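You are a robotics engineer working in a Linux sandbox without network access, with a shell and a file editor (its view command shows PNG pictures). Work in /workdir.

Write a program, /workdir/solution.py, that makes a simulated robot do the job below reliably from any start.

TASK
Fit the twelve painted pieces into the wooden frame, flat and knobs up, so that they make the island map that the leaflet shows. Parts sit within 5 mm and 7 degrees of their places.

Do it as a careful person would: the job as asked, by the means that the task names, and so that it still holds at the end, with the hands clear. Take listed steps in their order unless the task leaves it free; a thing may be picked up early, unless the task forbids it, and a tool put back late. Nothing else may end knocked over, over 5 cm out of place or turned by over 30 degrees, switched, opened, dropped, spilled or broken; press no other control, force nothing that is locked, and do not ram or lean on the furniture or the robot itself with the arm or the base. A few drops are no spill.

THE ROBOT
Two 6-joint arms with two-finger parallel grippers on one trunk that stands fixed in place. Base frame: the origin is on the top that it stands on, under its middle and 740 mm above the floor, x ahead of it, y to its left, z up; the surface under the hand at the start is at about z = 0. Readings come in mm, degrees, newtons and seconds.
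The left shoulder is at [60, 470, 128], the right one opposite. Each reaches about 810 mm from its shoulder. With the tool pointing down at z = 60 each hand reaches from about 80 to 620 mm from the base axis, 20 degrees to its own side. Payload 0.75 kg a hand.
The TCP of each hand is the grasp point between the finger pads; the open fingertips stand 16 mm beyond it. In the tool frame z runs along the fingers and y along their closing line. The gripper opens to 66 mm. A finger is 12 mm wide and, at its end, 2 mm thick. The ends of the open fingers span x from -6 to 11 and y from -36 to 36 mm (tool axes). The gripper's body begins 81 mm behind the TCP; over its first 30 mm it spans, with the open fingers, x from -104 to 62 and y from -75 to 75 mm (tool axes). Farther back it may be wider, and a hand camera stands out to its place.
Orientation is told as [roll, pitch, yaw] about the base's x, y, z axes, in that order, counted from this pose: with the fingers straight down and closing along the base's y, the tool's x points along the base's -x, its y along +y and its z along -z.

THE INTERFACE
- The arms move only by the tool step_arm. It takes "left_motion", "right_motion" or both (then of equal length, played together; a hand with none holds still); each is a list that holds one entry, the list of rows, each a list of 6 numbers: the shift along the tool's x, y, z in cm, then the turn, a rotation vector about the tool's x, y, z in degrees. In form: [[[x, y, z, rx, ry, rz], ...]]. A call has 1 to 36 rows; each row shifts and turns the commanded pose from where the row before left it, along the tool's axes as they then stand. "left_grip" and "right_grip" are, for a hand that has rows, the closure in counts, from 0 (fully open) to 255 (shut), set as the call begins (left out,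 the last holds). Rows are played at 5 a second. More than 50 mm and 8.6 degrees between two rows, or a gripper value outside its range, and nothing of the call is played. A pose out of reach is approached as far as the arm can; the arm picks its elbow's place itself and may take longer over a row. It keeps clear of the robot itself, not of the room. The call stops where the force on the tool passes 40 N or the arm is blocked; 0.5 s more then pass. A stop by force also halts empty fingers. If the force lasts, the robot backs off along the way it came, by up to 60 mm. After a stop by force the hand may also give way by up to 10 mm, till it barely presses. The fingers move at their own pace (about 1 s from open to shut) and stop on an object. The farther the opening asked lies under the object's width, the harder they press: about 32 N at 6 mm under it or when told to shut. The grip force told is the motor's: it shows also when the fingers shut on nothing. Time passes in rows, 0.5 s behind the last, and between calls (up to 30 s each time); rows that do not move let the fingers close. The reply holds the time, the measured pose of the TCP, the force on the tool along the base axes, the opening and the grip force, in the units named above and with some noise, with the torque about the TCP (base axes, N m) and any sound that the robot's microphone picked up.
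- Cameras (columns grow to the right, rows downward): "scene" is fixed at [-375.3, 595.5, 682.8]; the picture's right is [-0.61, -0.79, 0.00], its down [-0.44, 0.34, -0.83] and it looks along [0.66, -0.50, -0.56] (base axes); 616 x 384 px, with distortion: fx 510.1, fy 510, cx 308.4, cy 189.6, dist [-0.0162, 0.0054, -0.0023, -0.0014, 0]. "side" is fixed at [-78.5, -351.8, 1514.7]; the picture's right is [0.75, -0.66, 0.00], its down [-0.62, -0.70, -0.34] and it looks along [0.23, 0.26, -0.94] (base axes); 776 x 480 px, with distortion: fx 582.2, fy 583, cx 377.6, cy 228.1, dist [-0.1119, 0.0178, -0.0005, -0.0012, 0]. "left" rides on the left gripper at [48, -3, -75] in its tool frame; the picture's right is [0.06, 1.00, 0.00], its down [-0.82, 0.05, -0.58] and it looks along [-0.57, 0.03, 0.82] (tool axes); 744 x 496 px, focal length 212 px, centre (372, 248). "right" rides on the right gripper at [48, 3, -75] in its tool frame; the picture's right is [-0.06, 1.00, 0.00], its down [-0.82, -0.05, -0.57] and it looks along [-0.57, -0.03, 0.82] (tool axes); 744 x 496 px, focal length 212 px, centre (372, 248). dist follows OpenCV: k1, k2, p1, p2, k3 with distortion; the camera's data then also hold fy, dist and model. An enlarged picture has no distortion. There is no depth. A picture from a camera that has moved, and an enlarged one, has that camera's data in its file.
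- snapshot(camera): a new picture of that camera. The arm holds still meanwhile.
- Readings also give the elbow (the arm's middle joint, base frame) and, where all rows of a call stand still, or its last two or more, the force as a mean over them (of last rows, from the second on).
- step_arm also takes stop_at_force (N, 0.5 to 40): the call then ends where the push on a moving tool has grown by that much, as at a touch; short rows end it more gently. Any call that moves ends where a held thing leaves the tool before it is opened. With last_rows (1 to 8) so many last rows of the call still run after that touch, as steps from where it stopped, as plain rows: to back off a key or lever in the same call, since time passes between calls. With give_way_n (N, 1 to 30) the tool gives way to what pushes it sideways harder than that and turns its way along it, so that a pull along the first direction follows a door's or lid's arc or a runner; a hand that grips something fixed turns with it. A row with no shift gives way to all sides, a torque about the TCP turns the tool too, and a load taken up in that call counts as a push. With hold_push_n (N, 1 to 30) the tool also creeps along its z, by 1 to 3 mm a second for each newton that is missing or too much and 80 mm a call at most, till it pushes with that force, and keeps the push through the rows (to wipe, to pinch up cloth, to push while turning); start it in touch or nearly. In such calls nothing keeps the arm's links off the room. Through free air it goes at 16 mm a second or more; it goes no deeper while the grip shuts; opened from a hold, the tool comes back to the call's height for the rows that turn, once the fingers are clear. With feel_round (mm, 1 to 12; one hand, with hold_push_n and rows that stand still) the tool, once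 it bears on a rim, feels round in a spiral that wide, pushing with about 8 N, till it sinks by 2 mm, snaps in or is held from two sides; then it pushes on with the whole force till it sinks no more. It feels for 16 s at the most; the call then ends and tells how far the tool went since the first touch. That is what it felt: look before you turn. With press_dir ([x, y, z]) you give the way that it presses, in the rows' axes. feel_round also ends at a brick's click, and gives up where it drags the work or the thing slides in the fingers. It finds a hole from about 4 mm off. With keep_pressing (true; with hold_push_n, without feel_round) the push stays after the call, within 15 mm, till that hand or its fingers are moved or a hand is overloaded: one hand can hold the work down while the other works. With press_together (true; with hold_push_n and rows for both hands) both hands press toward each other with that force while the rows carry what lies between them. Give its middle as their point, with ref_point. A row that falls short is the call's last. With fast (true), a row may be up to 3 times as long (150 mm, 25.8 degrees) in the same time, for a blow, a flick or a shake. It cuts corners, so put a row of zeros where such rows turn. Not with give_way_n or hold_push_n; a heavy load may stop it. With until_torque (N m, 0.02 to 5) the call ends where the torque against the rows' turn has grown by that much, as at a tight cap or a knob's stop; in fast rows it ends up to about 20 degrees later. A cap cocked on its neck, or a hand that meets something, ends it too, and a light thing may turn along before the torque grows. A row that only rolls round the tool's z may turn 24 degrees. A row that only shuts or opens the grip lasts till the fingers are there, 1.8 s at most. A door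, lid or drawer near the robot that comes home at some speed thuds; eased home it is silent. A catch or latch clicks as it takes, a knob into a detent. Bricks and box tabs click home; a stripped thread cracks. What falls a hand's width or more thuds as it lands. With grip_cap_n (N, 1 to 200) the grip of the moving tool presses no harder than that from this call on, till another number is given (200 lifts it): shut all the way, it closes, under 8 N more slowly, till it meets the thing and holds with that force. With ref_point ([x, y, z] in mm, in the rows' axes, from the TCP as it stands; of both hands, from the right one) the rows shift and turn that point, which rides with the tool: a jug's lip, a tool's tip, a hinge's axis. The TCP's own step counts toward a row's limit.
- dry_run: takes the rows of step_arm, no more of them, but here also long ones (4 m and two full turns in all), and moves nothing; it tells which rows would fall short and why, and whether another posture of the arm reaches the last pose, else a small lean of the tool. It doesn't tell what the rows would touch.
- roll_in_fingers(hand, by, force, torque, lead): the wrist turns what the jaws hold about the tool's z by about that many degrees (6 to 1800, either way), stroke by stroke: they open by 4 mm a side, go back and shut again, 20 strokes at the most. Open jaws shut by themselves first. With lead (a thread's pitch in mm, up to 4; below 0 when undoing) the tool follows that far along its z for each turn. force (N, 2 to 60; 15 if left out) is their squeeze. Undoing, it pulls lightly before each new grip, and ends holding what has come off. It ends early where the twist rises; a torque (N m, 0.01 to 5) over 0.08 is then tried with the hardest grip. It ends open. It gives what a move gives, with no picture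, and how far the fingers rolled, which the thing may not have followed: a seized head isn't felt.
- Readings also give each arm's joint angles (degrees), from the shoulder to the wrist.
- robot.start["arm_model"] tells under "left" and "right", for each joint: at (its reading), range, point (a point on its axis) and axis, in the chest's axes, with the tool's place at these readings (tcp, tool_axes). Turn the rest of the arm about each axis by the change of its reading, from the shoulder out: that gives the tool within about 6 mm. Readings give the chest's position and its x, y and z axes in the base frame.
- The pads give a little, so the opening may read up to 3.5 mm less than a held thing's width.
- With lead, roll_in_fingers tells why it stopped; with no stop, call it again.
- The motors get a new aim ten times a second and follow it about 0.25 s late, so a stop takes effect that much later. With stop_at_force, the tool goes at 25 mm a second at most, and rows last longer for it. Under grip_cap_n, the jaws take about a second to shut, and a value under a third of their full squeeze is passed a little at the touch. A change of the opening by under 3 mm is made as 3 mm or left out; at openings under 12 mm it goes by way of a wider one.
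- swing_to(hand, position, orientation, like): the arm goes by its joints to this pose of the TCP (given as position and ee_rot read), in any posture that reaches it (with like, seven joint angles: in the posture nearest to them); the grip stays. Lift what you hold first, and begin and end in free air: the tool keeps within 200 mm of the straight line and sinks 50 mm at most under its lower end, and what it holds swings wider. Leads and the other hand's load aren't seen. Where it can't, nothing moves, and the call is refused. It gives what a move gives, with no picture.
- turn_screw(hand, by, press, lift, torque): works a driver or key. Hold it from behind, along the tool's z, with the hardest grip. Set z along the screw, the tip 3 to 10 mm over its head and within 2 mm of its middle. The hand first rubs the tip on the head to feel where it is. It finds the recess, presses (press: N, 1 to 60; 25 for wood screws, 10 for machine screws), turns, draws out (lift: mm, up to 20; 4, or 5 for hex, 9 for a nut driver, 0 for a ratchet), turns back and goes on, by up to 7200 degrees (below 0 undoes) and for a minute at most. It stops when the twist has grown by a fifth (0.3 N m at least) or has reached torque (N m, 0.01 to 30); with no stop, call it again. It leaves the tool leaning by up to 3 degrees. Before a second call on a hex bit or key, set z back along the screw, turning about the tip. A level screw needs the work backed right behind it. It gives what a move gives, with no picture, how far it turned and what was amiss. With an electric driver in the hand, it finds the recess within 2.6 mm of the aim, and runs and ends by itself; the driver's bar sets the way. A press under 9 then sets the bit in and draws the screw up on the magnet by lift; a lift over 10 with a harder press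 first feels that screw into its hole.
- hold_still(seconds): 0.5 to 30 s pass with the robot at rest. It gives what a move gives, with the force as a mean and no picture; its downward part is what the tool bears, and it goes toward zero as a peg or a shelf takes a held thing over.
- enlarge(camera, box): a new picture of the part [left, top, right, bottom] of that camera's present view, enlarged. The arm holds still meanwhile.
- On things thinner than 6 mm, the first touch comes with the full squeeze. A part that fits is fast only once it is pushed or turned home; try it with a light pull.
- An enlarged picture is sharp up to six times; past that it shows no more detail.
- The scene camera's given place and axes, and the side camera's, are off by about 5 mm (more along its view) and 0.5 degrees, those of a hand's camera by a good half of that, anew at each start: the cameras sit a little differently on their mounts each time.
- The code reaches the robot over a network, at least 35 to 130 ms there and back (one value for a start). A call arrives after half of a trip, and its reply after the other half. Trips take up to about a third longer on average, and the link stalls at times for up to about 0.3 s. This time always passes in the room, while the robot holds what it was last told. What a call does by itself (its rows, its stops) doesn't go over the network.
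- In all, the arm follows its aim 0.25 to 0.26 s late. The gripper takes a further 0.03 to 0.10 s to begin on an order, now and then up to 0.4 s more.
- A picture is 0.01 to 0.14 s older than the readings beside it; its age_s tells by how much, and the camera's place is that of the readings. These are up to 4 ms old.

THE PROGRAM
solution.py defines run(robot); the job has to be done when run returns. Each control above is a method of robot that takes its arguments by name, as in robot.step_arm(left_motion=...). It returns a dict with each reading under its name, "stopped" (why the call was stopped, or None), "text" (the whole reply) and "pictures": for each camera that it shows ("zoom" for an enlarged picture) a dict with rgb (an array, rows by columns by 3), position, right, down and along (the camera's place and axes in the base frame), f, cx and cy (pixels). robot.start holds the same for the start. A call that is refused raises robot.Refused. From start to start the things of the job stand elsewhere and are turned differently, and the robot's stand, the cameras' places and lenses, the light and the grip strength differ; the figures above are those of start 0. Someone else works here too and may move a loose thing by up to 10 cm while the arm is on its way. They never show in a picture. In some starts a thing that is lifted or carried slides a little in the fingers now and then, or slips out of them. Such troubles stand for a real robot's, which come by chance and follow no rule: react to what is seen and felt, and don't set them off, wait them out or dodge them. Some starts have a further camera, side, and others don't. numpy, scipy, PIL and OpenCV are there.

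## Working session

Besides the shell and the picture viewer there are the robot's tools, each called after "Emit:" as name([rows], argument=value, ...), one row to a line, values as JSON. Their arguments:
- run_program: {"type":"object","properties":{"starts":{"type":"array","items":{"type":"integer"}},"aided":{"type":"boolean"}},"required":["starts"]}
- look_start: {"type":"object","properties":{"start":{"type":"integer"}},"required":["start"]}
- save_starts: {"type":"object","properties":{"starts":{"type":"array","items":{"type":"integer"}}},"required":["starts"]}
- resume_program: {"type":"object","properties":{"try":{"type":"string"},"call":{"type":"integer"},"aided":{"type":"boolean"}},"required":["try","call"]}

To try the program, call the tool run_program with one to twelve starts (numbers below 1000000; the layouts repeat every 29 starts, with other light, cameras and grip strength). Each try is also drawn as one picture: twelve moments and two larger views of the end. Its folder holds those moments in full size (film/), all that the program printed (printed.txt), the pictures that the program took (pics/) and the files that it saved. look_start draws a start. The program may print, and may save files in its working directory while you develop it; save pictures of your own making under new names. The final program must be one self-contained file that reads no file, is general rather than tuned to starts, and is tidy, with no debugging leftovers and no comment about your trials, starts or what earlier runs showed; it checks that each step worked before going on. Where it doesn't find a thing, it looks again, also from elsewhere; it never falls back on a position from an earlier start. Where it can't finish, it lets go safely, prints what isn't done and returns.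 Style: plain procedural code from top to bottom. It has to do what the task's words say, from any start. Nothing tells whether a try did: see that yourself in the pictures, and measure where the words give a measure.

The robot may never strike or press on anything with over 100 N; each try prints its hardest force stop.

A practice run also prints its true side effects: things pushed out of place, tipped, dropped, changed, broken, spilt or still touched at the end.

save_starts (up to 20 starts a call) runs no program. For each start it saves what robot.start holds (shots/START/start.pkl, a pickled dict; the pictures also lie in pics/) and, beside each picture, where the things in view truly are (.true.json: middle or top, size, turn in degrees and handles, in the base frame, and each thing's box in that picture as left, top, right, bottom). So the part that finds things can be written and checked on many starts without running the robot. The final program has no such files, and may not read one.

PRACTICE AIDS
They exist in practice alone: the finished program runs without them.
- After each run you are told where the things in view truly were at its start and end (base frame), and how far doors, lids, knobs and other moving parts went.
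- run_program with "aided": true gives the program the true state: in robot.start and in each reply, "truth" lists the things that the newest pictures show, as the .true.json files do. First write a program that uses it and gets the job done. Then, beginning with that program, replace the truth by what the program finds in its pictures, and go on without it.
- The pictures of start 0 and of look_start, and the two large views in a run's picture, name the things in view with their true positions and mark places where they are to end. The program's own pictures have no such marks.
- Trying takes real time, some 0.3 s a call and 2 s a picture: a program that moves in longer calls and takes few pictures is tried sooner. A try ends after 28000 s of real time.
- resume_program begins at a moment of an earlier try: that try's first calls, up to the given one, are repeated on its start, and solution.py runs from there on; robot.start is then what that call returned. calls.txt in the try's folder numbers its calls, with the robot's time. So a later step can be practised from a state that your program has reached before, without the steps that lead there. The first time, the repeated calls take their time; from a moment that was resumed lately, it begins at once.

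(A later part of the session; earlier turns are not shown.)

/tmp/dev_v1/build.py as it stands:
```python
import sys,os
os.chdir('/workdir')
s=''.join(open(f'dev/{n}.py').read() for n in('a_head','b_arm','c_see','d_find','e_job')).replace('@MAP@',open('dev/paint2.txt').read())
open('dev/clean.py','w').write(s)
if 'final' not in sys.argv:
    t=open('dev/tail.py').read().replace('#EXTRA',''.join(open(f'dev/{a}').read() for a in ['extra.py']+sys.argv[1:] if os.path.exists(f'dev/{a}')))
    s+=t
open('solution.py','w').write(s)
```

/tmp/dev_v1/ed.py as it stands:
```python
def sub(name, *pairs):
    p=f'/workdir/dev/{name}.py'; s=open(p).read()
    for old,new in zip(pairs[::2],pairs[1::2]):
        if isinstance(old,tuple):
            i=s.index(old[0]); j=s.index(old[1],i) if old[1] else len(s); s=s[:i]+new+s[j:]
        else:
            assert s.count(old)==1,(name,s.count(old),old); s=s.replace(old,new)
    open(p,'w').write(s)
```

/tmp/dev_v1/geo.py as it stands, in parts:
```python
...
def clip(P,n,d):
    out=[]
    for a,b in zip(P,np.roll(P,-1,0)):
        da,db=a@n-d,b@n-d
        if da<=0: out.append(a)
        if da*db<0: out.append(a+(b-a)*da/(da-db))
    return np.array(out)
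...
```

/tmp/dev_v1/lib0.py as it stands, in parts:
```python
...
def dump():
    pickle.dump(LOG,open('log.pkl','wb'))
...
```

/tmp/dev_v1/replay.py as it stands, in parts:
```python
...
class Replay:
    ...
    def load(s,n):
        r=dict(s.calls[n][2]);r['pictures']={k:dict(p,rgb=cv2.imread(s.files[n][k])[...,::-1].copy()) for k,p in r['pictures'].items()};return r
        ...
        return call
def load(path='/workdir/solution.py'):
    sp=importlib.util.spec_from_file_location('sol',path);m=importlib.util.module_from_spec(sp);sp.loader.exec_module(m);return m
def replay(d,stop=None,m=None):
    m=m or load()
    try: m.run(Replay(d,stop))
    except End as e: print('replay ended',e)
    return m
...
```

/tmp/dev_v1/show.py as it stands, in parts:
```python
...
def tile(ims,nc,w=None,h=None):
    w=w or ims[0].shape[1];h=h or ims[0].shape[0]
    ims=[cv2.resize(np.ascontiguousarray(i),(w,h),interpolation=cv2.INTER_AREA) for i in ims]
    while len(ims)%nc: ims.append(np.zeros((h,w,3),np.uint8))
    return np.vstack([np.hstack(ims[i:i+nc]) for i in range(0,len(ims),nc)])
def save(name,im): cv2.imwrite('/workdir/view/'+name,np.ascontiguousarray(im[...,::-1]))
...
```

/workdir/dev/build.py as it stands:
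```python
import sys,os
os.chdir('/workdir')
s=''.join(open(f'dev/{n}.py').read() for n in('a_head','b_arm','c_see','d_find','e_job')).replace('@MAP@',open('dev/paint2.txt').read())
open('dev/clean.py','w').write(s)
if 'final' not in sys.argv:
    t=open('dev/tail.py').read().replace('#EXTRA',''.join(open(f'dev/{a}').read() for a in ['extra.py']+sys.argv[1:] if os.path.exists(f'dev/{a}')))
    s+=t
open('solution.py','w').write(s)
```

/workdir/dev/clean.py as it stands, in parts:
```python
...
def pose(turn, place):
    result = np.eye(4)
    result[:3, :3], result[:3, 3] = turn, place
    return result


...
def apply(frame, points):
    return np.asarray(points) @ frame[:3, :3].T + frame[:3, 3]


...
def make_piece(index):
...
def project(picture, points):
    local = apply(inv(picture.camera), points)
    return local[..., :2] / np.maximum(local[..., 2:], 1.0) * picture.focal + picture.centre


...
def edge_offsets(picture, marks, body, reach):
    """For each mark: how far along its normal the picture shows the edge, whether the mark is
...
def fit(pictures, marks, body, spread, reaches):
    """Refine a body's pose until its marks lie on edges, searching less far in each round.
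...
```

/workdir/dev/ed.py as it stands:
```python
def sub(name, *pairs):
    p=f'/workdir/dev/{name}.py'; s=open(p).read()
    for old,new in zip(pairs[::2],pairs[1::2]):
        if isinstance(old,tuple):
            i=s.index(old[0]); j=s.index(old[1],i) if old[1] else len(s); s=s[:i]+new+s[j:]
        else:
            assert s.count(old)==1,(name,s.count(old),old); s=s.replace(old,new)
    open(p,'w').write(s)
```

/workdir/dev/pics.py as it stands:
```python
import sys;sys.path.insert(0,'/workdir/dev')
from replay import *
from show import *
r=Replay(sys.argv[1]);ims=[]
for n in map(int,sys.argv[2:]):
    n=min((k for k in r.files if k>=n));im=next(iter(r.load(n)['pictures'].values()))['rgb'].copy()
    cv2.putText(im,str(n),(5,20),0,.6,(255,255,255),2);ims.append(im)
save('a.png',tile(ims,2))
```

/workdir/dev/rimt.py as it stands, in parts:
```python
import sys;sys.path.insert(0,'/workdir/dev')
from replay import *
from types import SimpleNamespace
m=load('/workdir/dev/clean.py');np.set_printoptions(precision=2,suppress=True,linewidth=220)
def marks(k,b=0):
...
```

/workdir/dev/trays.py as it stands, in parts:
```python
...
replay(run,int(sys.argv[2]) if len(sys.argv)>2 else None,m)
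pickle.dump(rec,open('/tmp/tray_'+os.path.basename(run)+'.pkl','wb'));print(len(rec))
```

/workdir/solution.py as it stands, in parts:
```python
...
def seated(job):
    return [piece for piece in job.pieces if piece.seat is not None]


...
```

View /workdir/view/b.png

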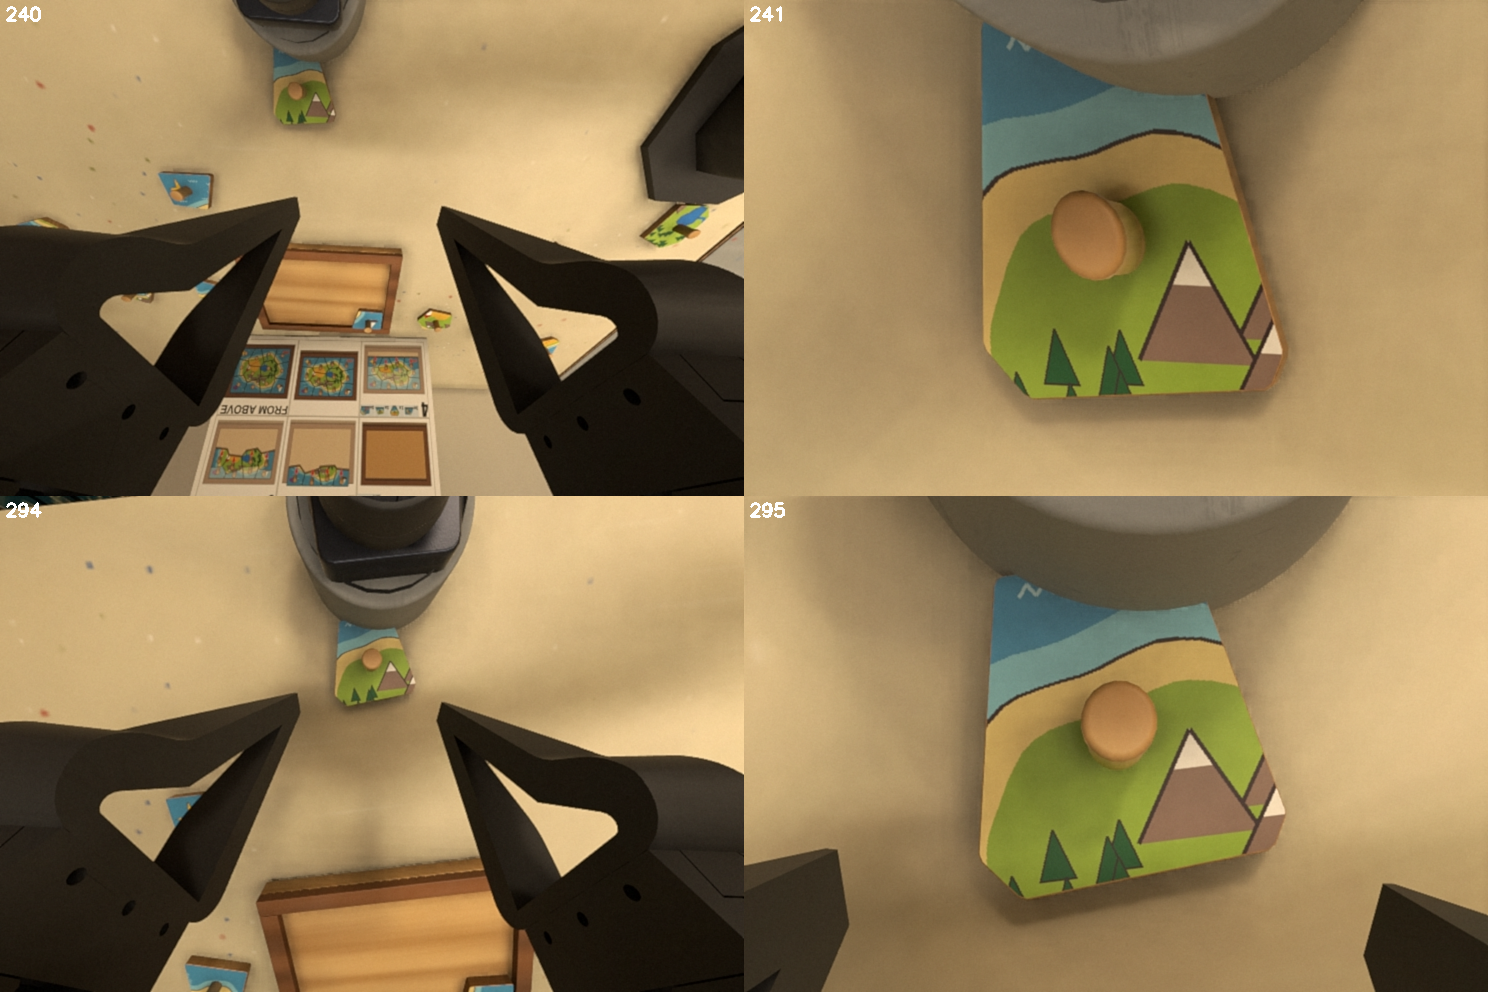

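View /workdir/view/a.png

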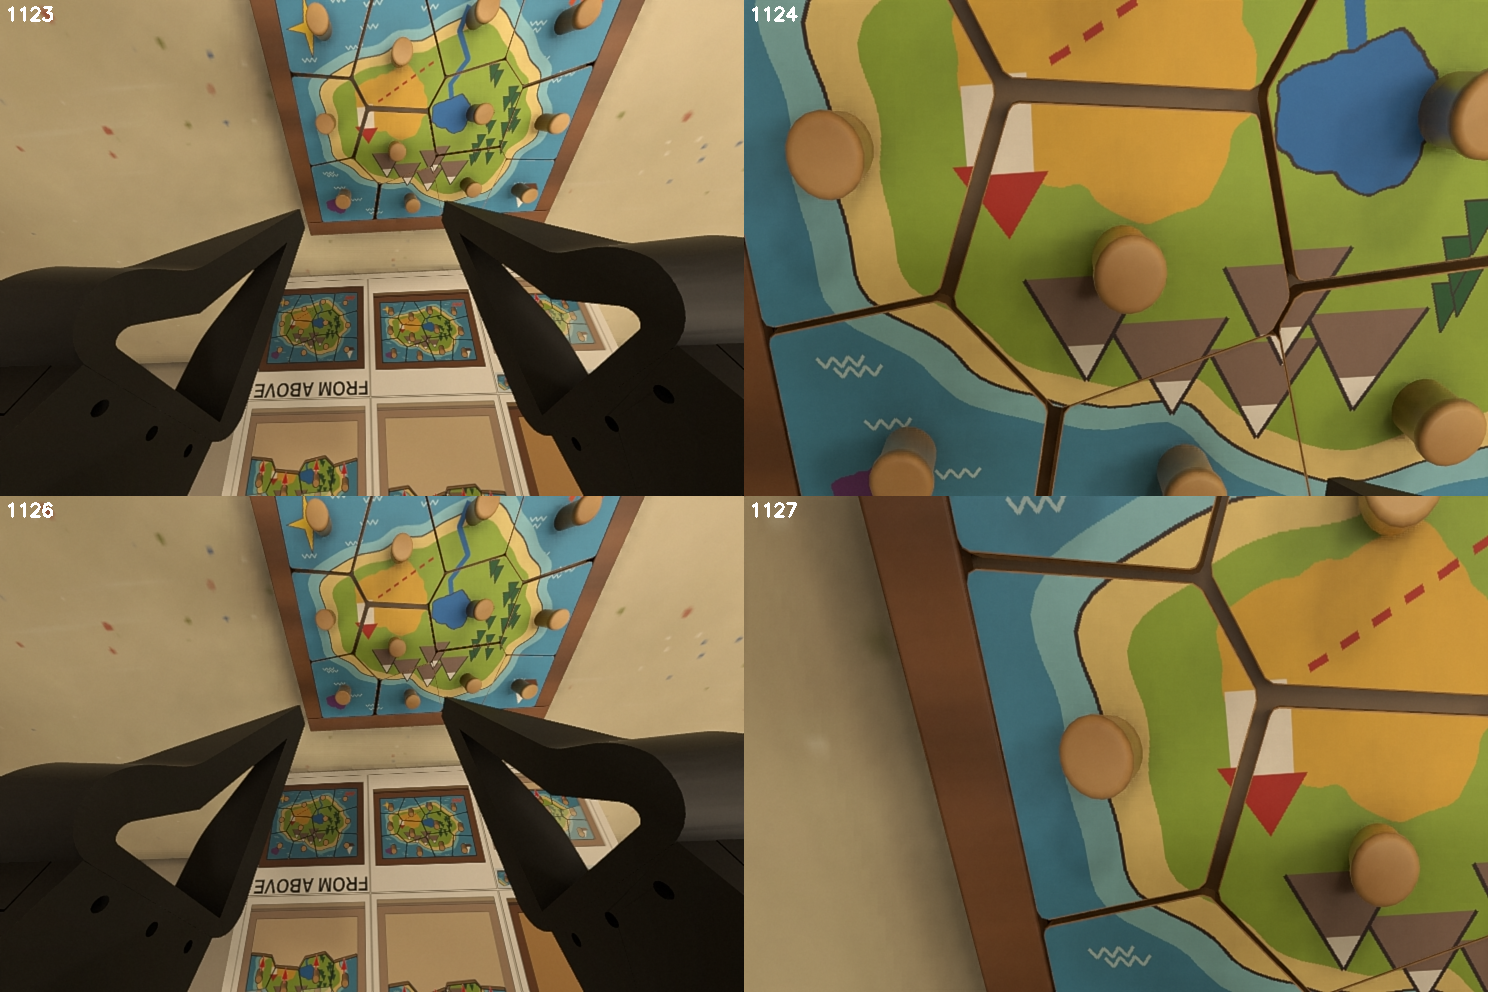

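```bash
cd /workdir && sed -n 377,412p runs/034_start1013/verbose.txt | cut -c1-150 | grep -v seats; grep "lies_home 6" runs/034_start1013/verbose.txt | head -6 | cut -c1-100; grep "fit_loose 6" runs/034_start1013/verbose.txt | head -4
```

```text
[598 536s] === plan 6 right (50, 24) bend 74 None
[603 539s]   fit_piece 6 (array([193.18, 143.67,  -1.53,  10.2 ,   0.27]), 72, 0.96)
[603 539s] fit_loose 6 [193.18 143.67  -1.53  10.2    0.27]
[603 539s] paint marks 214 75
[606 540s] settle True 2 1.0 [-0.1  -0.26  0.    0.25  0.27  0.02] 1.29
[607 541s] sink 1 -0.06 [-2.0, -11.3, 0.3]
[612 544s]   fit_piece 6 (array([191.56, 143.83,  62.2 ,  10.44,   0.09]), 349, 0.98)
[612 544s] hold 11.9 [ 0.24  0.2   0.42 -0.05 -0.21  0.07]
[617 549s]   fit_piece 6 (array([318.98, -94.52,  59.57, -90.22,   0.2 ]), 353, 0.99)
[617 549s] hold 11.9 [ 0.34  0.18  0.38 -0.08 -0.32  0.05]
[617 549s] tray [304.15 -60.69  -0.81 -90.01   0.35]
[617 549s] piece in tray [ 0.53  2.12 44.15 -0.21  0.55]
[617 550s] entry [-0.6 -2.4  0.   0.   0. ] 2.52
[621 553s]   fit_piece 6 (array([314.24, -92.74,  32.74, -89.98,   0.19]), 354, 0.99)
[621 553s] hold 11.9 [ 0.32  0.18  0.4  -0.09 -0.33  0.02]
[621 553s] tray [304.52 -61.    -0.48 -90.02   0.29]
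[621 553s] piece in tray [-1.77 -3.02 17.05  0.03  0.49]
[621 554s] entry [-0.6 -2.4  0.   0.   0. ] 2.52
[622 555s] settle True 1 0.8 [ 0.11 -0.73  0.   -0.01 -0.23  0.19] 2.16
[625 556s]   fit_piece 6 (array([315.41, -91.74,  30.74, -90.2 ,   0.71]), 353, 0.99)
[625 556s] hold 11.9 [ 0.32  0.17  0.39 -0.1  -0.29  0.01]
[625 557s] tray [304.56 -60.85  -0.69 -89.92   0.29]
[625 557s] piece in tray [-2.6  -1.95 15.26 -0.28  0.89]
[625 558s] entry [-0.6 -2.4  0.   0.   0. ] 2.51
[627 559s] sink 2 -0.04 [-1.3, -3.7, 0.8]
[630 561s]   fit_piece 6 (array([314.15, -94.2 ,  18.84, -90.23,   0.79]), 353, 0.99)
[630 561s] hold 11.9 [ 0.31  0.18  0.4  -0.1  -0.28 -0.01]
[630 561s] tray [304.69 -60.91  -0.6  -90.     0.26]
[630 561s] piece in tray [-0.28 -3.34  3.28 -0.22  0.65]
[630 561s] dipped 12
[636 565s] settle False 6 0.35 [ 1.17 -0.59  0.    0.05 -0.48 -0.09] 1.04
[640 567s] sink 4 1.55 [-3.2, -5.4, 6.9]
[646 571s] tray [304.13 -60.75  -0.46 -89.94   0.37]
[646 571s]   fit_piece 6 (array([318.54, -92.2 ,  17.92, -89.63,   1.18]), 286, 0.99)
[646 571s] lies_home 6 True [-2.07  1.58  2.16  0.3   1.21] packed [-0.8  2.2]
[646 571s] lies_home 6 True [-2.07  1.58  2.16  0.3   1.21] packed [-0.8  2.2]
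[1124 912s] lies_home 6 False [-0.55  2.11  3.91 -0.3   2.92] packed [-0.8  2.2]
[1185 949s] lies_home 6 True [-1.81  1.86  2.39  0.1   2.34] packed [-0.8  2.2]
[1220 968s] lies_home 6 False [-1.06  2.01  3.89 -0.3   2.86] packed [-0.8  2.2]
[1285 1006s] lies_home 6 True [-1.95  1.72  2.37  0.06  2.18] packed [-0.8  2.2]
[1320 1023s] lies_home 6 False [-1.24  1.97  3.86 -0.31  2.83] packed [-0.8  2.2]
[92 112s] fit_loose 6 [191.5  144.13  -0.27  10.24   0.08]
[603 539s] fit_loose 6 [193.18 143.67  -1.53  10.2    0.27]
[1139 920s] fit_loose 6 [320.11 -93.3   18.31 -90.24   2.9 ]
[1235 974s] fit_loose 6 [320.11 -92.82  18.14 -90.19   2.86]
```

```bash
cd /workdir && grep -n "=== plan 3" -A48 runs/034_start1012/verbose.txt | cut -c1-150 | grep -v "seats\|fit_piece\| tray \[[0-9]*\.[0-9]* *-6" | head -42; echo; grep -n "see_tray TROUBLE" -B12 runs/034_start1016/verbose.txt | cut -c1-150; python3 dev/pics.py runs/034_start1012 355 356 && cp view/a.png view/b.png; python3 dev/pics.py runs/034_start1016 628 629; python3 -c "
import cv2,numpy as np;cv2.imwrite('view/a.png',np.vstack([cv2.imread('view/b.png'),cv2.imread('view/a.png')]))"
```

```text
203:[316 326s] === plan 3 right (70, 24) bend 99 None
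205-[321 328s] fit_loose 3 [190.11 159.42  -0.83  -3.67   0.07]
206-[321 328s] paint marks 250 148
207-[324 330s] settle True 2 1.0 [ 0.3   0.23  0.    0.17 -0.11  0.07] 0.88
208-[326 330s] sink 2 -0.24 [-0.9, -5.4, 0.6]
210-[331 333s] hold 12.0 [-0.15 -0.23  0.31 -0.55 -0.95 -0.01]
212-[336 338s] hold 12.0 [-0.09 -0.17  0.18 -0.43 -0.66 -0.02]
213-[336 338s] tray [202.82 -58.19  -0.02 -89.73   0.02]
214-[336 338s] piece in tray [-0.16 -0.53 43.69 -0.32  0.47]
215-[336 339s] entry [-1.4 -4.   0.   0.   0. ] 2.32
217-[340 341s] hold 12.0 [-0.07 -0.07  0.17  0.09 -0.78  0.08]
218-[340 341s] tray [207.43 -57.82   0.78 -89.59   0.18]
219-[340 341s] piece in tray [ -1.59 -11.64  14.4   -0.55   0.68]
220-[340 342s] entry [-1.4 -4.   0.   0.   0. ] 2.32
221-[342 343s] settle True 2 0.8 [ 0.75 -0.01  0.   -0.06 -0.24  0.22] -0.95
223-[345 345s] hold 12.0 [-0.06 -0.06  0.14  0.06 -0.79  0.06]
224-[345 345s] tray [208.72 -57.98   0.24 -89.41   0.28]
225-[345 345s] piece in tray [-2.63 -5.85 12.51 -0.46  0.84]
226-[345 345s] entry [-1.4 -4.   0.   0.   0. ] 2.32
227-[347 346s] settle True 2 0.8 [-0.22 -0.41  0.    0.02 -0.32 -0.05] 0.82
229-[350 348s] hold 12.0 [-0.03 -0.1   0.08 -0.13 -0.91 -0.03]
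230-[350 348s] tray [209.5  -57.91   0.13 -89.27   0.31]
231-[350 348s] piece in tray [-3.24 -4.25 14.13  0.07  1.  ]
232-[350 348s] entry [-1.4 -4.   0.   0.   0. ] 2.32
233-[353 350s] sink 3 0.79 [-1.3, -2.3, 3.4]
235-[356 352s] hold 12.0 [ 0.46 -0.18  0.22 -2.06 -5.59  0.04]
236-[356 352s] tray [207.68 -58.58  -0.26 -89.58   0.12]
237-[356 352s] piece in tray [-2.29 -1.71  4.99  1.09  4.74]
238-[356 352s] CAUGHT 19
239-[356 352s] entry [-1.4 -4.   0.   0.   0. ] 2.32
241-[360 355s] hold 12.0 [ 1.04 -0.5   0.19 -3.41 -9.05 -0.2 ]
242-[360 355s] tray [211.61 -57.81   0.52 -89.57   0.15]
243-[360 355s] piece in tray [-0.58 -5.39 15.74  0.87  3.77]
244-[360 356s] entry [-1.4 -4.   0.   0.   0. ] 2.32
245-[362 357s] settle True 2 0.8 [ 0.    0.03  0.   -0.05  0.07 -0.16] 1.35
247-[365 358s] hold 12.0 [ 1.03 -0.5   0.19 -3.39 -9.03 -0.22]
248-[365 358s] tray [213.41 -57.98   0.27 -89.68   0.1 ]
249-[365 358s] piece in tray [-3.41 -5.99 14.38  0.38  1.06]
250-[365 358s] entry [-1.4 -4.   0.   0.   0. ] 2.32
251-[366 359s] settle True 1 0.8 [-0.22  0.73  0.   -0.19  0.05 -0.  ] 0.99
--
311:[440 413s] === plan 3 right (40, 0) bend 96 None

421-[618 565s] tray [351.47 -60.63   0.04 -90.14   0.18]
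422-[618 565s] piece in tray [-1.05 -0.03 18.04  0.27  0.34]
423-[618 565s] entry [0.2 0.2 0.  0.  0. ] 1.12
424-[620 567s] settle True 2 0.39 [-0.02 -0.34 -0.    0.71 -0.2  -0.05] 1.56
425-[623 568s]   fit_piece 8 (array([298.61,  17.1 ,  30.89, -90.09,   0.08]), 575, 0.96)
426-[623 568s] hold 12.0 [ 0.55 -0.1  -0.22 -0.22 -0.5  -0.61]
427-[623 569s] tray [351.43 -60.87   0.   -90.16   0.13]
428-[623 569s] piece in tray [-1.26  0.83 14.7   0.06  0.11]
429-[623 569s] entry [0.2 0.2 0.  0.  0. ] 1.12
430-[626 571s] sink 3 0.68 [-0.8, -2.5, 2.3]
431-[629 573s]   fit_piece 8 (array([297.9 ,  15.92,  20.13, -90.01,   0.95]), 571, 0.95)
432-[629 573s] hold 12.0 [ 0.52 -0.15 -0.2  -0.46 -0.41 -0.61]
433:[629 574s] see_tray TROUBLE the frame is not where it was
```

View /workdir/view/a.png

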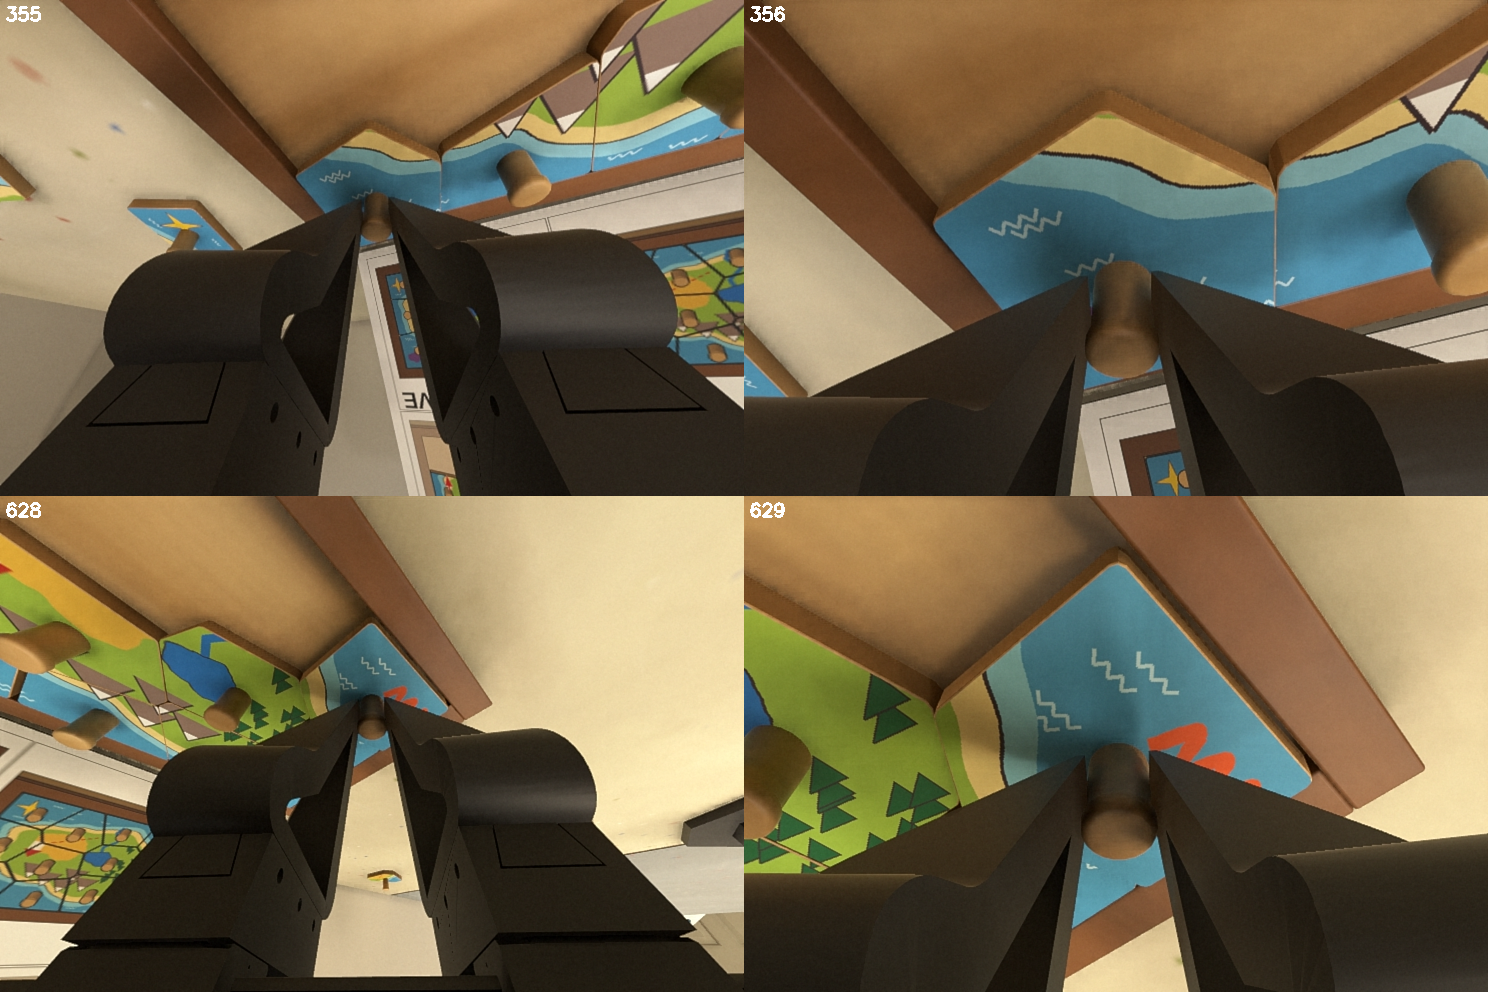

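```bash
cd /workdir && cat > dev/zs.py <<'EOF'
import sys,re,numpy as np
from collections import defaultdict
def nums(s): return [float(x) for x in re.findall(r'-?\d+\.?\d*(?:e[-+]\d+)?',s)]
A=defaultdict(list);B=defaultdict(list)
for d in sys.argv[1:]:
    fresh=False;a={};b={}
    for l in open(d+'/verbose.txt'):
        t=l.split('] ',1)[-1]
        if t.startswith('dipped'): fresh=True
        elif t.startswith('lies_home'):
            v=nums(t);(a if fresh else b)[int(v[0])]=(v[3],v[5]);fresh=False
    for p in a: A[p].append(a[p])
    for p in b: B[p].append(b[p])
np.set_printoptions(precision=1,suppress=True,linewidth=200)
for p in sorted(A):
    a,b=np.array(A[p]),np.array(B[p]);print(p,'close z',a[:,0].mean().round(1),a[:,0].std().round(1),np.sort(a[:,0])[-3:],'tilt',np.sort(a[:,1])[-3:],' review z',b[:,0].mean().round(1),b[:,0].std().round(1),np.sort(b[:,0])[[0,-3,-2,-1]],'tilt',np.sort(b[:,1])[-3:])
EOF
python3 dev/zs.py runs/022_* runs/026_* runs/03[0134]_*
cat > dev/trayset.py <<'EOF'
import sys;sys.path.insert(0,'/workdir/dev')
from replay import *
m=load(sys.argv[1]+'/solution.py');out=[];learn=[]
P=lambda p:dict(rgb=p.rgb.astype(np.float16),camera=p.camera,focal=p.focal,centre=p.centre)
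f=m.see_tray
def g(job,pics):
    rec=dict(n=m._N[0],pics=[P(p) for p in pics],frame=job.frame.copy(),seats=[(p.index,p.seat.copy(),p.paint_marks) for p in m.seated(job)],held=[a.piece.index for a in job.arms if a.piece],res=None);out.append(rec)
    rec['res']=f(job,pics);return rec['res']
m.see_tray=g
h=m.learn_paint_marks
def k(pic,piece,body): learn.append((m._N[0],piece.index,P(pic),body));return h(pic,piece,body)
m.learn_paint_marks=k
replay(sys.argv[1],int(sys.argv[2]) if len(sys.argv)>2 else None,m)
pickle.dump(out,open('/tmp/tray_'+os.path.basename(sys.argv[1])+'.pkl','wb'));pickle.dump(learn,open('/tmp/learn_'+os.path.basename(sys.argv[1])+'.pkl','wb'));print(sys.argv[1],len(out),len(learn))
EOF
export OMP_NUM_THREADS=1 OPENBLAS_NUM_THREADS=1
(for r in 034_start1012 034_start1016 033_start1000 026_start84; do python3 dev/trayset.py runs/$r | tail -1; done) & (python3 dev/trayset.py runs/034_start1013 1135 | tail -1; for r in 026_start38 034_start1020 022_start51; do python3 dev/trayset.py runs/$r | tail -1; done); wait
```

```text
0 close z 0.1 0.3 [0.5 0.7 0.9] tilt [0.7 0.7 0.8]  review z 0.6 0.2 [0.2 1.2 1.2 1.2] tilt [0.3 0.3 0.4]
1 close z 0.1 0.3 [0.5 0.6 0.8] tilt [0.5 0.6 0.9]  review z 0.1 0.2 [-0.4  0.5  0.6  0.6] tilt [0.5 0.6 0.6]
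2 close z -0.0 0.3 [0.4 0.4 0.4] tilt [0.7 0.7 0.8]  review z 0.3 0.1 [0.  0.6 0.6 0.8] tilt [0.6 0.7 0.7]
3 close z 0.2 0.2 [0.5 0.6 0.6] tilt [0.5 0.5 0.6]  review z 0.3 0.2 [0.  0.6 0.7 0.8] tilt [0.5 0.5 0.5]
4 close z -0.0 0.2 [0.3 0.4 0.5] tilt [0.6 0.7 0.9]  review z 0.3 0.2 [-0.1  0.6  0.6  0.6] tilt [0.9 1.  1.3]
5 close z 0.1 0.1 [0.3 0.3 0.3] tilt [0.5 0.8 1.1]  review z 0.2 0.2 [-0.   0.5  0.5  0.6] tilt [0.6 0.6 0.7]
6 close z 0.3 0.5 [1.1 1.3 2.4] tilt [1.1 1.2 2.2]  review z 0.6 0.7 [-0.1  1.2  2.4  3.8] tilt [1.2 2.5 2.9]
7 close z 0.1 0.2 [0.3 0.3 0.5] tilt [1.3 1.3 1.9]  review z 0.1 0.2 [-0.4  0.4  0.5  0.5] tilt [1.8 2.  2.3]
8 close z 0.0 0.3 [0.4 0.7 0.8] tilt [0.7 0.8 1. ]  review z 0.3 0.2 [-0.3  0.5  0.5  0.5] tilt [0.9 1.  1.3]
9 close z 0.1 0.2 [0.4 0.5 0.5] tilt [1.  1.1 1.2]  review z 0.3 0.2 [-0.3  0.5  0.5  0.8] tilt [0.7 0.7 0.9]
10 close z 0.1 0.3 [0.5 0.5 0.6] tilt [0.6 0.8 1.1]  review z 0.3 0.1 [0.1 0.5 0.5 0.6] tilt [0.4 0.4 0.7]
11 close z 0.2 0.2 [0.5 0.6 0.7] tilt [0.8 0.9 0.9]  review z 0.2 0.1 [-0.1  0.4  0.5  0.5] tilt [1.2 1.3 1.4]
runs/034_start1012 92 12
runs/034_start1013 88 12
runs/034_start1016 85 12
runs/026_start38 74 12
runs/033_start1000 89 12
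runs/034_start1020 93 12
runs/026_start84 82 12
runs/022_start51 87 12
```

```bash
cd /workdir && cat > dev/learnv.py <<'EOF'
import sys;sys.path.insert(0,'/workdir/dev')
from replay import *
from show import *
from types import SimpleNamespace
m=load('/workdir/dev/clean.py');np.set_printoptions(precision=2,suppress=True,linewidth=200)
idx=int(sys.argv[1]);piece=m.make_piece(idx);ims=[]
for f in sorted(glob.glob('/tmp/learn_*.pkl')):
    for n,i,p,body in pickle.load(open(f,'rb')):
        if i!=idx: continue
        p=SimpleNamespace(**dict(p,rgb=p['rgb'].astype(np.float32)))
        r=m.fit([p],piece.edge_marks,body,np.array([8,8,1.5,.5,.5,10]),(1.6,1,.7));r2=m.fit([p],piece.edge_marks,body,np.array([8,8,8,.5,.5,10]),(1.6,1,.7,.7))
        print(f[11:-4],body[:3,3],r.count,round(r.share,2),np.sqrt(np.diag(r.covariance)),'free z',r2.pose[2,3].round(2),r2.count)
        im=(np.nan_to_num(p.rgb)*170).clip(0,255).astype(np.uint8).copy()
        off,seen,found,_=m.edge_offsets(p,piece.edge_marks,body,.7)
        for q,s,fo,o in zip(m.project(p,m.apply(body,piece.edge_marks[:,:3])),seen,found,off):
            if s: cv2.circle(im,tuple(int(v) for v in q.round()),1,(0,0,255) if fo and abs(o)<.4 else (255,0,0),-1)
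        cv2.putText(im,f[11:-4],(5,20),0,.6,(255,255,255),2);ims.append(im)
save('a.png',tile(ims[2:8],2))
print([(i,len(m.make_piece(i).edge_marks)) for i in range(12)])
EOF
python3 dev/learnv.py 6
```

```text
022_start51 [179.35   6.72   0.48] 72 0.96 [0.26 0.24 0.9  0.5  0.49 0.59] free z 0.43 72
026_start38 [242.98 169.1    0.7 ] 72 0.96 [0.24 0.44 0.95 0.5  0.49 0.68] free z 1.1 72
026_start84 [227.72 240.95   1.08] 72 0.96 [0.55 0.16 0.97 0.5  0.45 0.59] free z 1.43 72
033_start1000 [197.78 291.57   0.38] 72 0.96 [0.4  0.23 0.91 0.5  0.47 0.58] free z 0.5 72
034_start1012 [227.24 240.87   1.  ] 72 0.96 [0.56 0.16 0.98 0.5  0.45 0.59] free z 1.38 72
034_start1013 [193.18 143.67  -1.53] 72 0.96 [0.42 0.26 0.93 0.5  0.47 0.59] free z -2.5 72
034_start1016 [143.95  28.92   2.03] 72 0.96 [0.24 0.15 0.93 0.5  0.49 0.58] free z 2.49 72
034_start1020 [210.87 249.64   0.85] 72 0.96 [0.42 0.15 0.97 0.5  0.47 0.59] free z 1.24 72
[(0, 154), (1, 125), (2, 116), (3, 148), (4, 166), (5, 158), (6, 75), (7, 126), (8, 175), (9, 164), (10, 169), (11, 153)]
```

View /workdir/view/a.png

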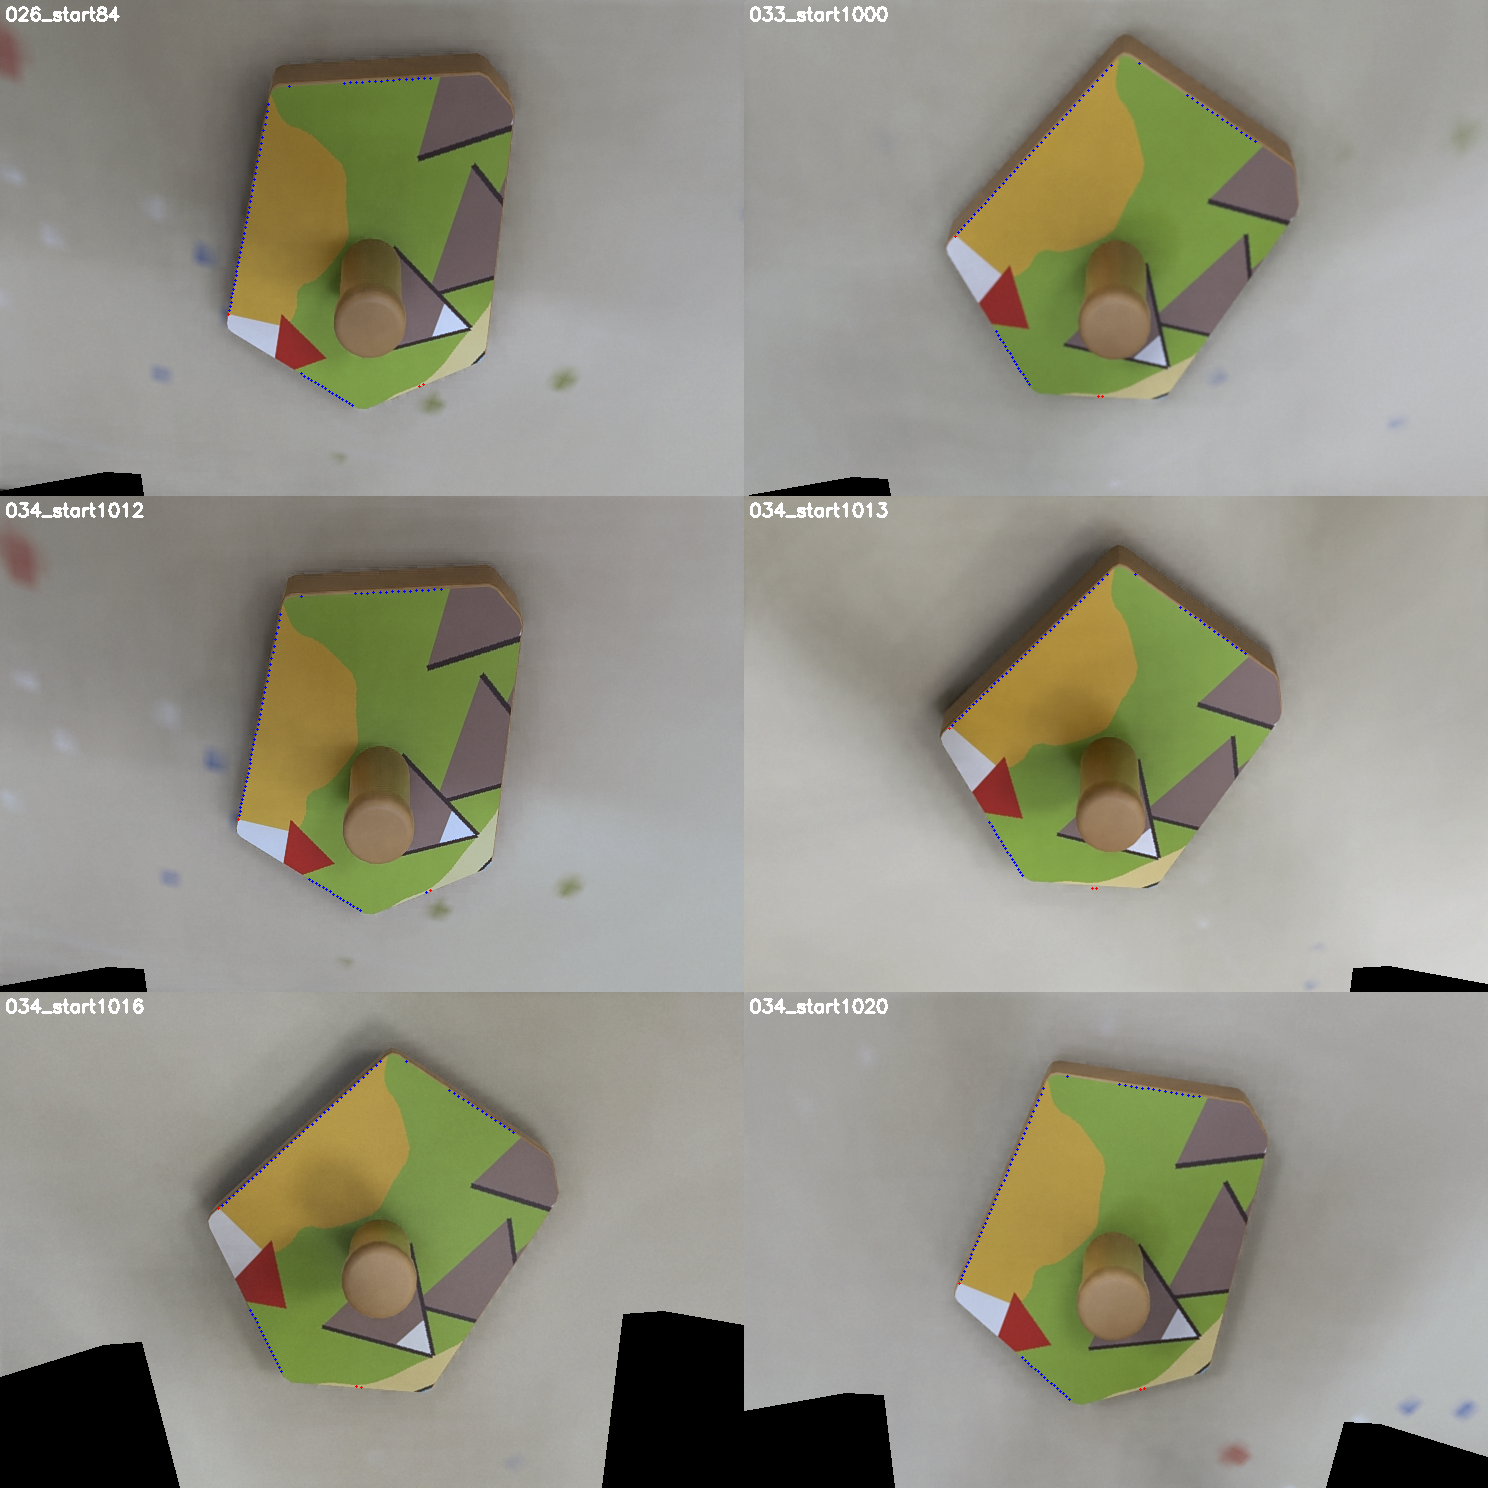

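```bash
cd /workdir && grep -n "def make_piece" -A18 dev/a_head.py | head -14; cat > /tmp/e.py <<'EOF'
import sys; sys.path.insert(0,'/workdir/dev')
from ed import sub
sub('a_head', ('    blue, green = (np.isin', '    return SimpleNamespace(\n        index=index'),
'''    hues = [np.isin(letters, list(kinds)).all(axis=0) for kinds in EDGE_CONTRASTS]
    contrasts = np.array(list(EDGE_CONTRASTS.values()))[np.argmax(hues, axis=0)]
''',
'[blue | green]', '[np.any(hues, axis=0)]',
'# The map is cut midway', '''# The paints that stand out from wood and table, each with the mix of R, G and B that shows it.
EDGE_CONTRASTS = {"~-o": (-1, 1, 0), ",^=": (-1, 2, -1), "Arp": (1, -2, 1)}
# The map is cut midway''')
EOF
python3 /tmp/e.py; python3 dev/build.py; python3 dev/learnv.py 6; cp view/a.png view/b.png; for i in 1 2 5 7; do python3 dev/learnv.py $i | cut -c1-120 | awk '{print}' | sed -n '3,6p'; done
```

```text
274:def make_piece(index):
275-    cut = cell_outline(index, WOOD_INSET)
276-    moments = cv2.moments(cut.astype(np.float32))
277-    knob = np.array([moments["m10"], moments["m01"]]) / moments["m00"]
278-    points, normals = outline_points(cell_outline(index, PAINT_INSET), 2.5)
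279-    letters = letters_at(np.array([points - 1.5 * normals, points + 1.5 * normals]))
280-    blue, green = (np.isin(letters, list(kinds)).all(axis=0) for kinds in ("~-o", ",^="))
281-    contrasts = np.where(blue[:, None], (-1, 1, 0), (-1, 2, -1))
282-    return SimpleNamespace(
283-        index=index, name=f"piece {index % 4 + 1} of row {index // 4 + 1}",
284-        knob=knob, outline=cut - knob, packing=PACKING[index],
285-        patterns={yaw: piece_pattern(knob, cut - knob, yaw) for yaw in range(0, 360, 8)},
286-        edge_marks=make_marks(points - knob, THICKNESS, normals, contrasts)[blue | green],
287-        paint_marks=None,   # edges within the painting, taken from the first close look
022_start51 [179.35   6.72   0.48] 77 0.71 [0.24 0.23 0.87 0.5  0.49 0.57] free z 0.38 77
026_start38 [242.98 169.1    0.7 ] 87 0.81 [0.18 0.3  0.68 0.48 0.48 0.62] free z 1.09 85
026_start84 [227.72 240.95   1.08] 79 0.73 [0.54 0.16 0.93 0.49 0.45 0.56] free z 1.36 79
033_start1000 [197.78 291.57   0.38] 77 0.71 [0.4  0.22 0.87 0.49 0.47 0.56] free z 0.45 77
034_start1012 [227.24 240.87   1.  ] 83 0.77 [0.49 0.16 0.86 0.49 0.44 0.56] free z 1.28 82
034_start1013 [193.18 143.67  -1.53] 77 0.71 [0.42 0.25 0.9  0.5  0.47 0.57] free z -2.6 77
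034_start1016 [143.95  28.92   2.03] 78 0.72 [0.24 0.15 0.89 0.5  0.49 0.57] free z 2.4 77
034_start1020 [210.87 249.64   0.85] 78 0.72 [0.41 0.15 0.93 0.49 0.47 0.56] free z 1.14 79
[(0, 154), (1, 135), (2, 139), (3, 148), (4, 166), (5, 163), (6, 108), (7, 131), (8, 175), (9, 164), (10, 169), (11, 153)]
026_start84 [ 95.75 344.41   0.69] 117 0.87 [0.16 0.1  0.49 0.49 0.49 0.35] free z 0.73 117
033_start1000 [171.97 181.45  -0.41] 123 0.91 [0.21 0.18 0.48 0.45 0.46 0.41] free z -0.43 123
034_start1012 [ 95.25 344.56   0.46] 113 0.84 [0.16 0.1  0.48 0.49 0.49 0.37] free z 0.49 113
034_start1013 [229.41 327.23   0.27] 123 0.91 [0.18 0.15 0.48 0.47 0.48 0.39] free z 0.31 123
026_start84 [  24.81 -272.04    0.9 ] 123 0.88 [0.16 0.2  0.58 0.49 0.48 0.32] free z 1.24 123
033_start1000 [ 436.99 -332.77    1.17] 125 0.9 [0.17 0.27 0.57 0.47 0.46 0.35] free z 1.54 125
034_start1012 [  23.88 -273.04    0.35] 120 0.86 [0.15 0.19 0.56 0.49 0.48 0.32] free z 0.4 120
034_start1013 [ 363.61 -313.77    2.19] 121 0.87 [0.14 0.22 0.52 0.49 0.47 0.32] free z 2.37 121
026_start84 [243.07 343.46   1.94] 150 0.92 [0.12 0.12 0.4  0.48 0.48 0.45] free z 2.08 150
033_start1000 [297.33 518.26   1.15] 151 0.93 [0.13 0.1  0.39 0.49 0.49 0.47] free z 1.25 151
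034_start1012 [242.58 343.05   1.39] 150 0.92 [0.12 0.12 0.39 0.48 0.48 0.45] free z 1.4 150
034_start1013 [125.07 323.7    0.25] 149 0.91 [0.12 0.16 0.42 0.46 0.47 0.47] free z 0.34 149
026_start84 [ 393.41 -503.54    1.7 ] 129 0.98 [0.18 0.16 0.5  0.47 0.48 0.4 ] free z 1.81 129
033_start1000 [ 399.96 -434.92    2.11] 129 0.98 [0.19 0.16 0.49 0.48 0.48 0.41] free z 2.21 129
034_start1012 [ 392.53 -502.63    1.64] 129 0.98 [0.18 0.16 0.49 0.47 0.49 0.4 ] free z 1.78 129
034_start1013 [ 505.53 -473.88    2.79] 129 0.98 [0.16 0.17 0.48 0.47 0.49 0.39] free z 2.96 129
```

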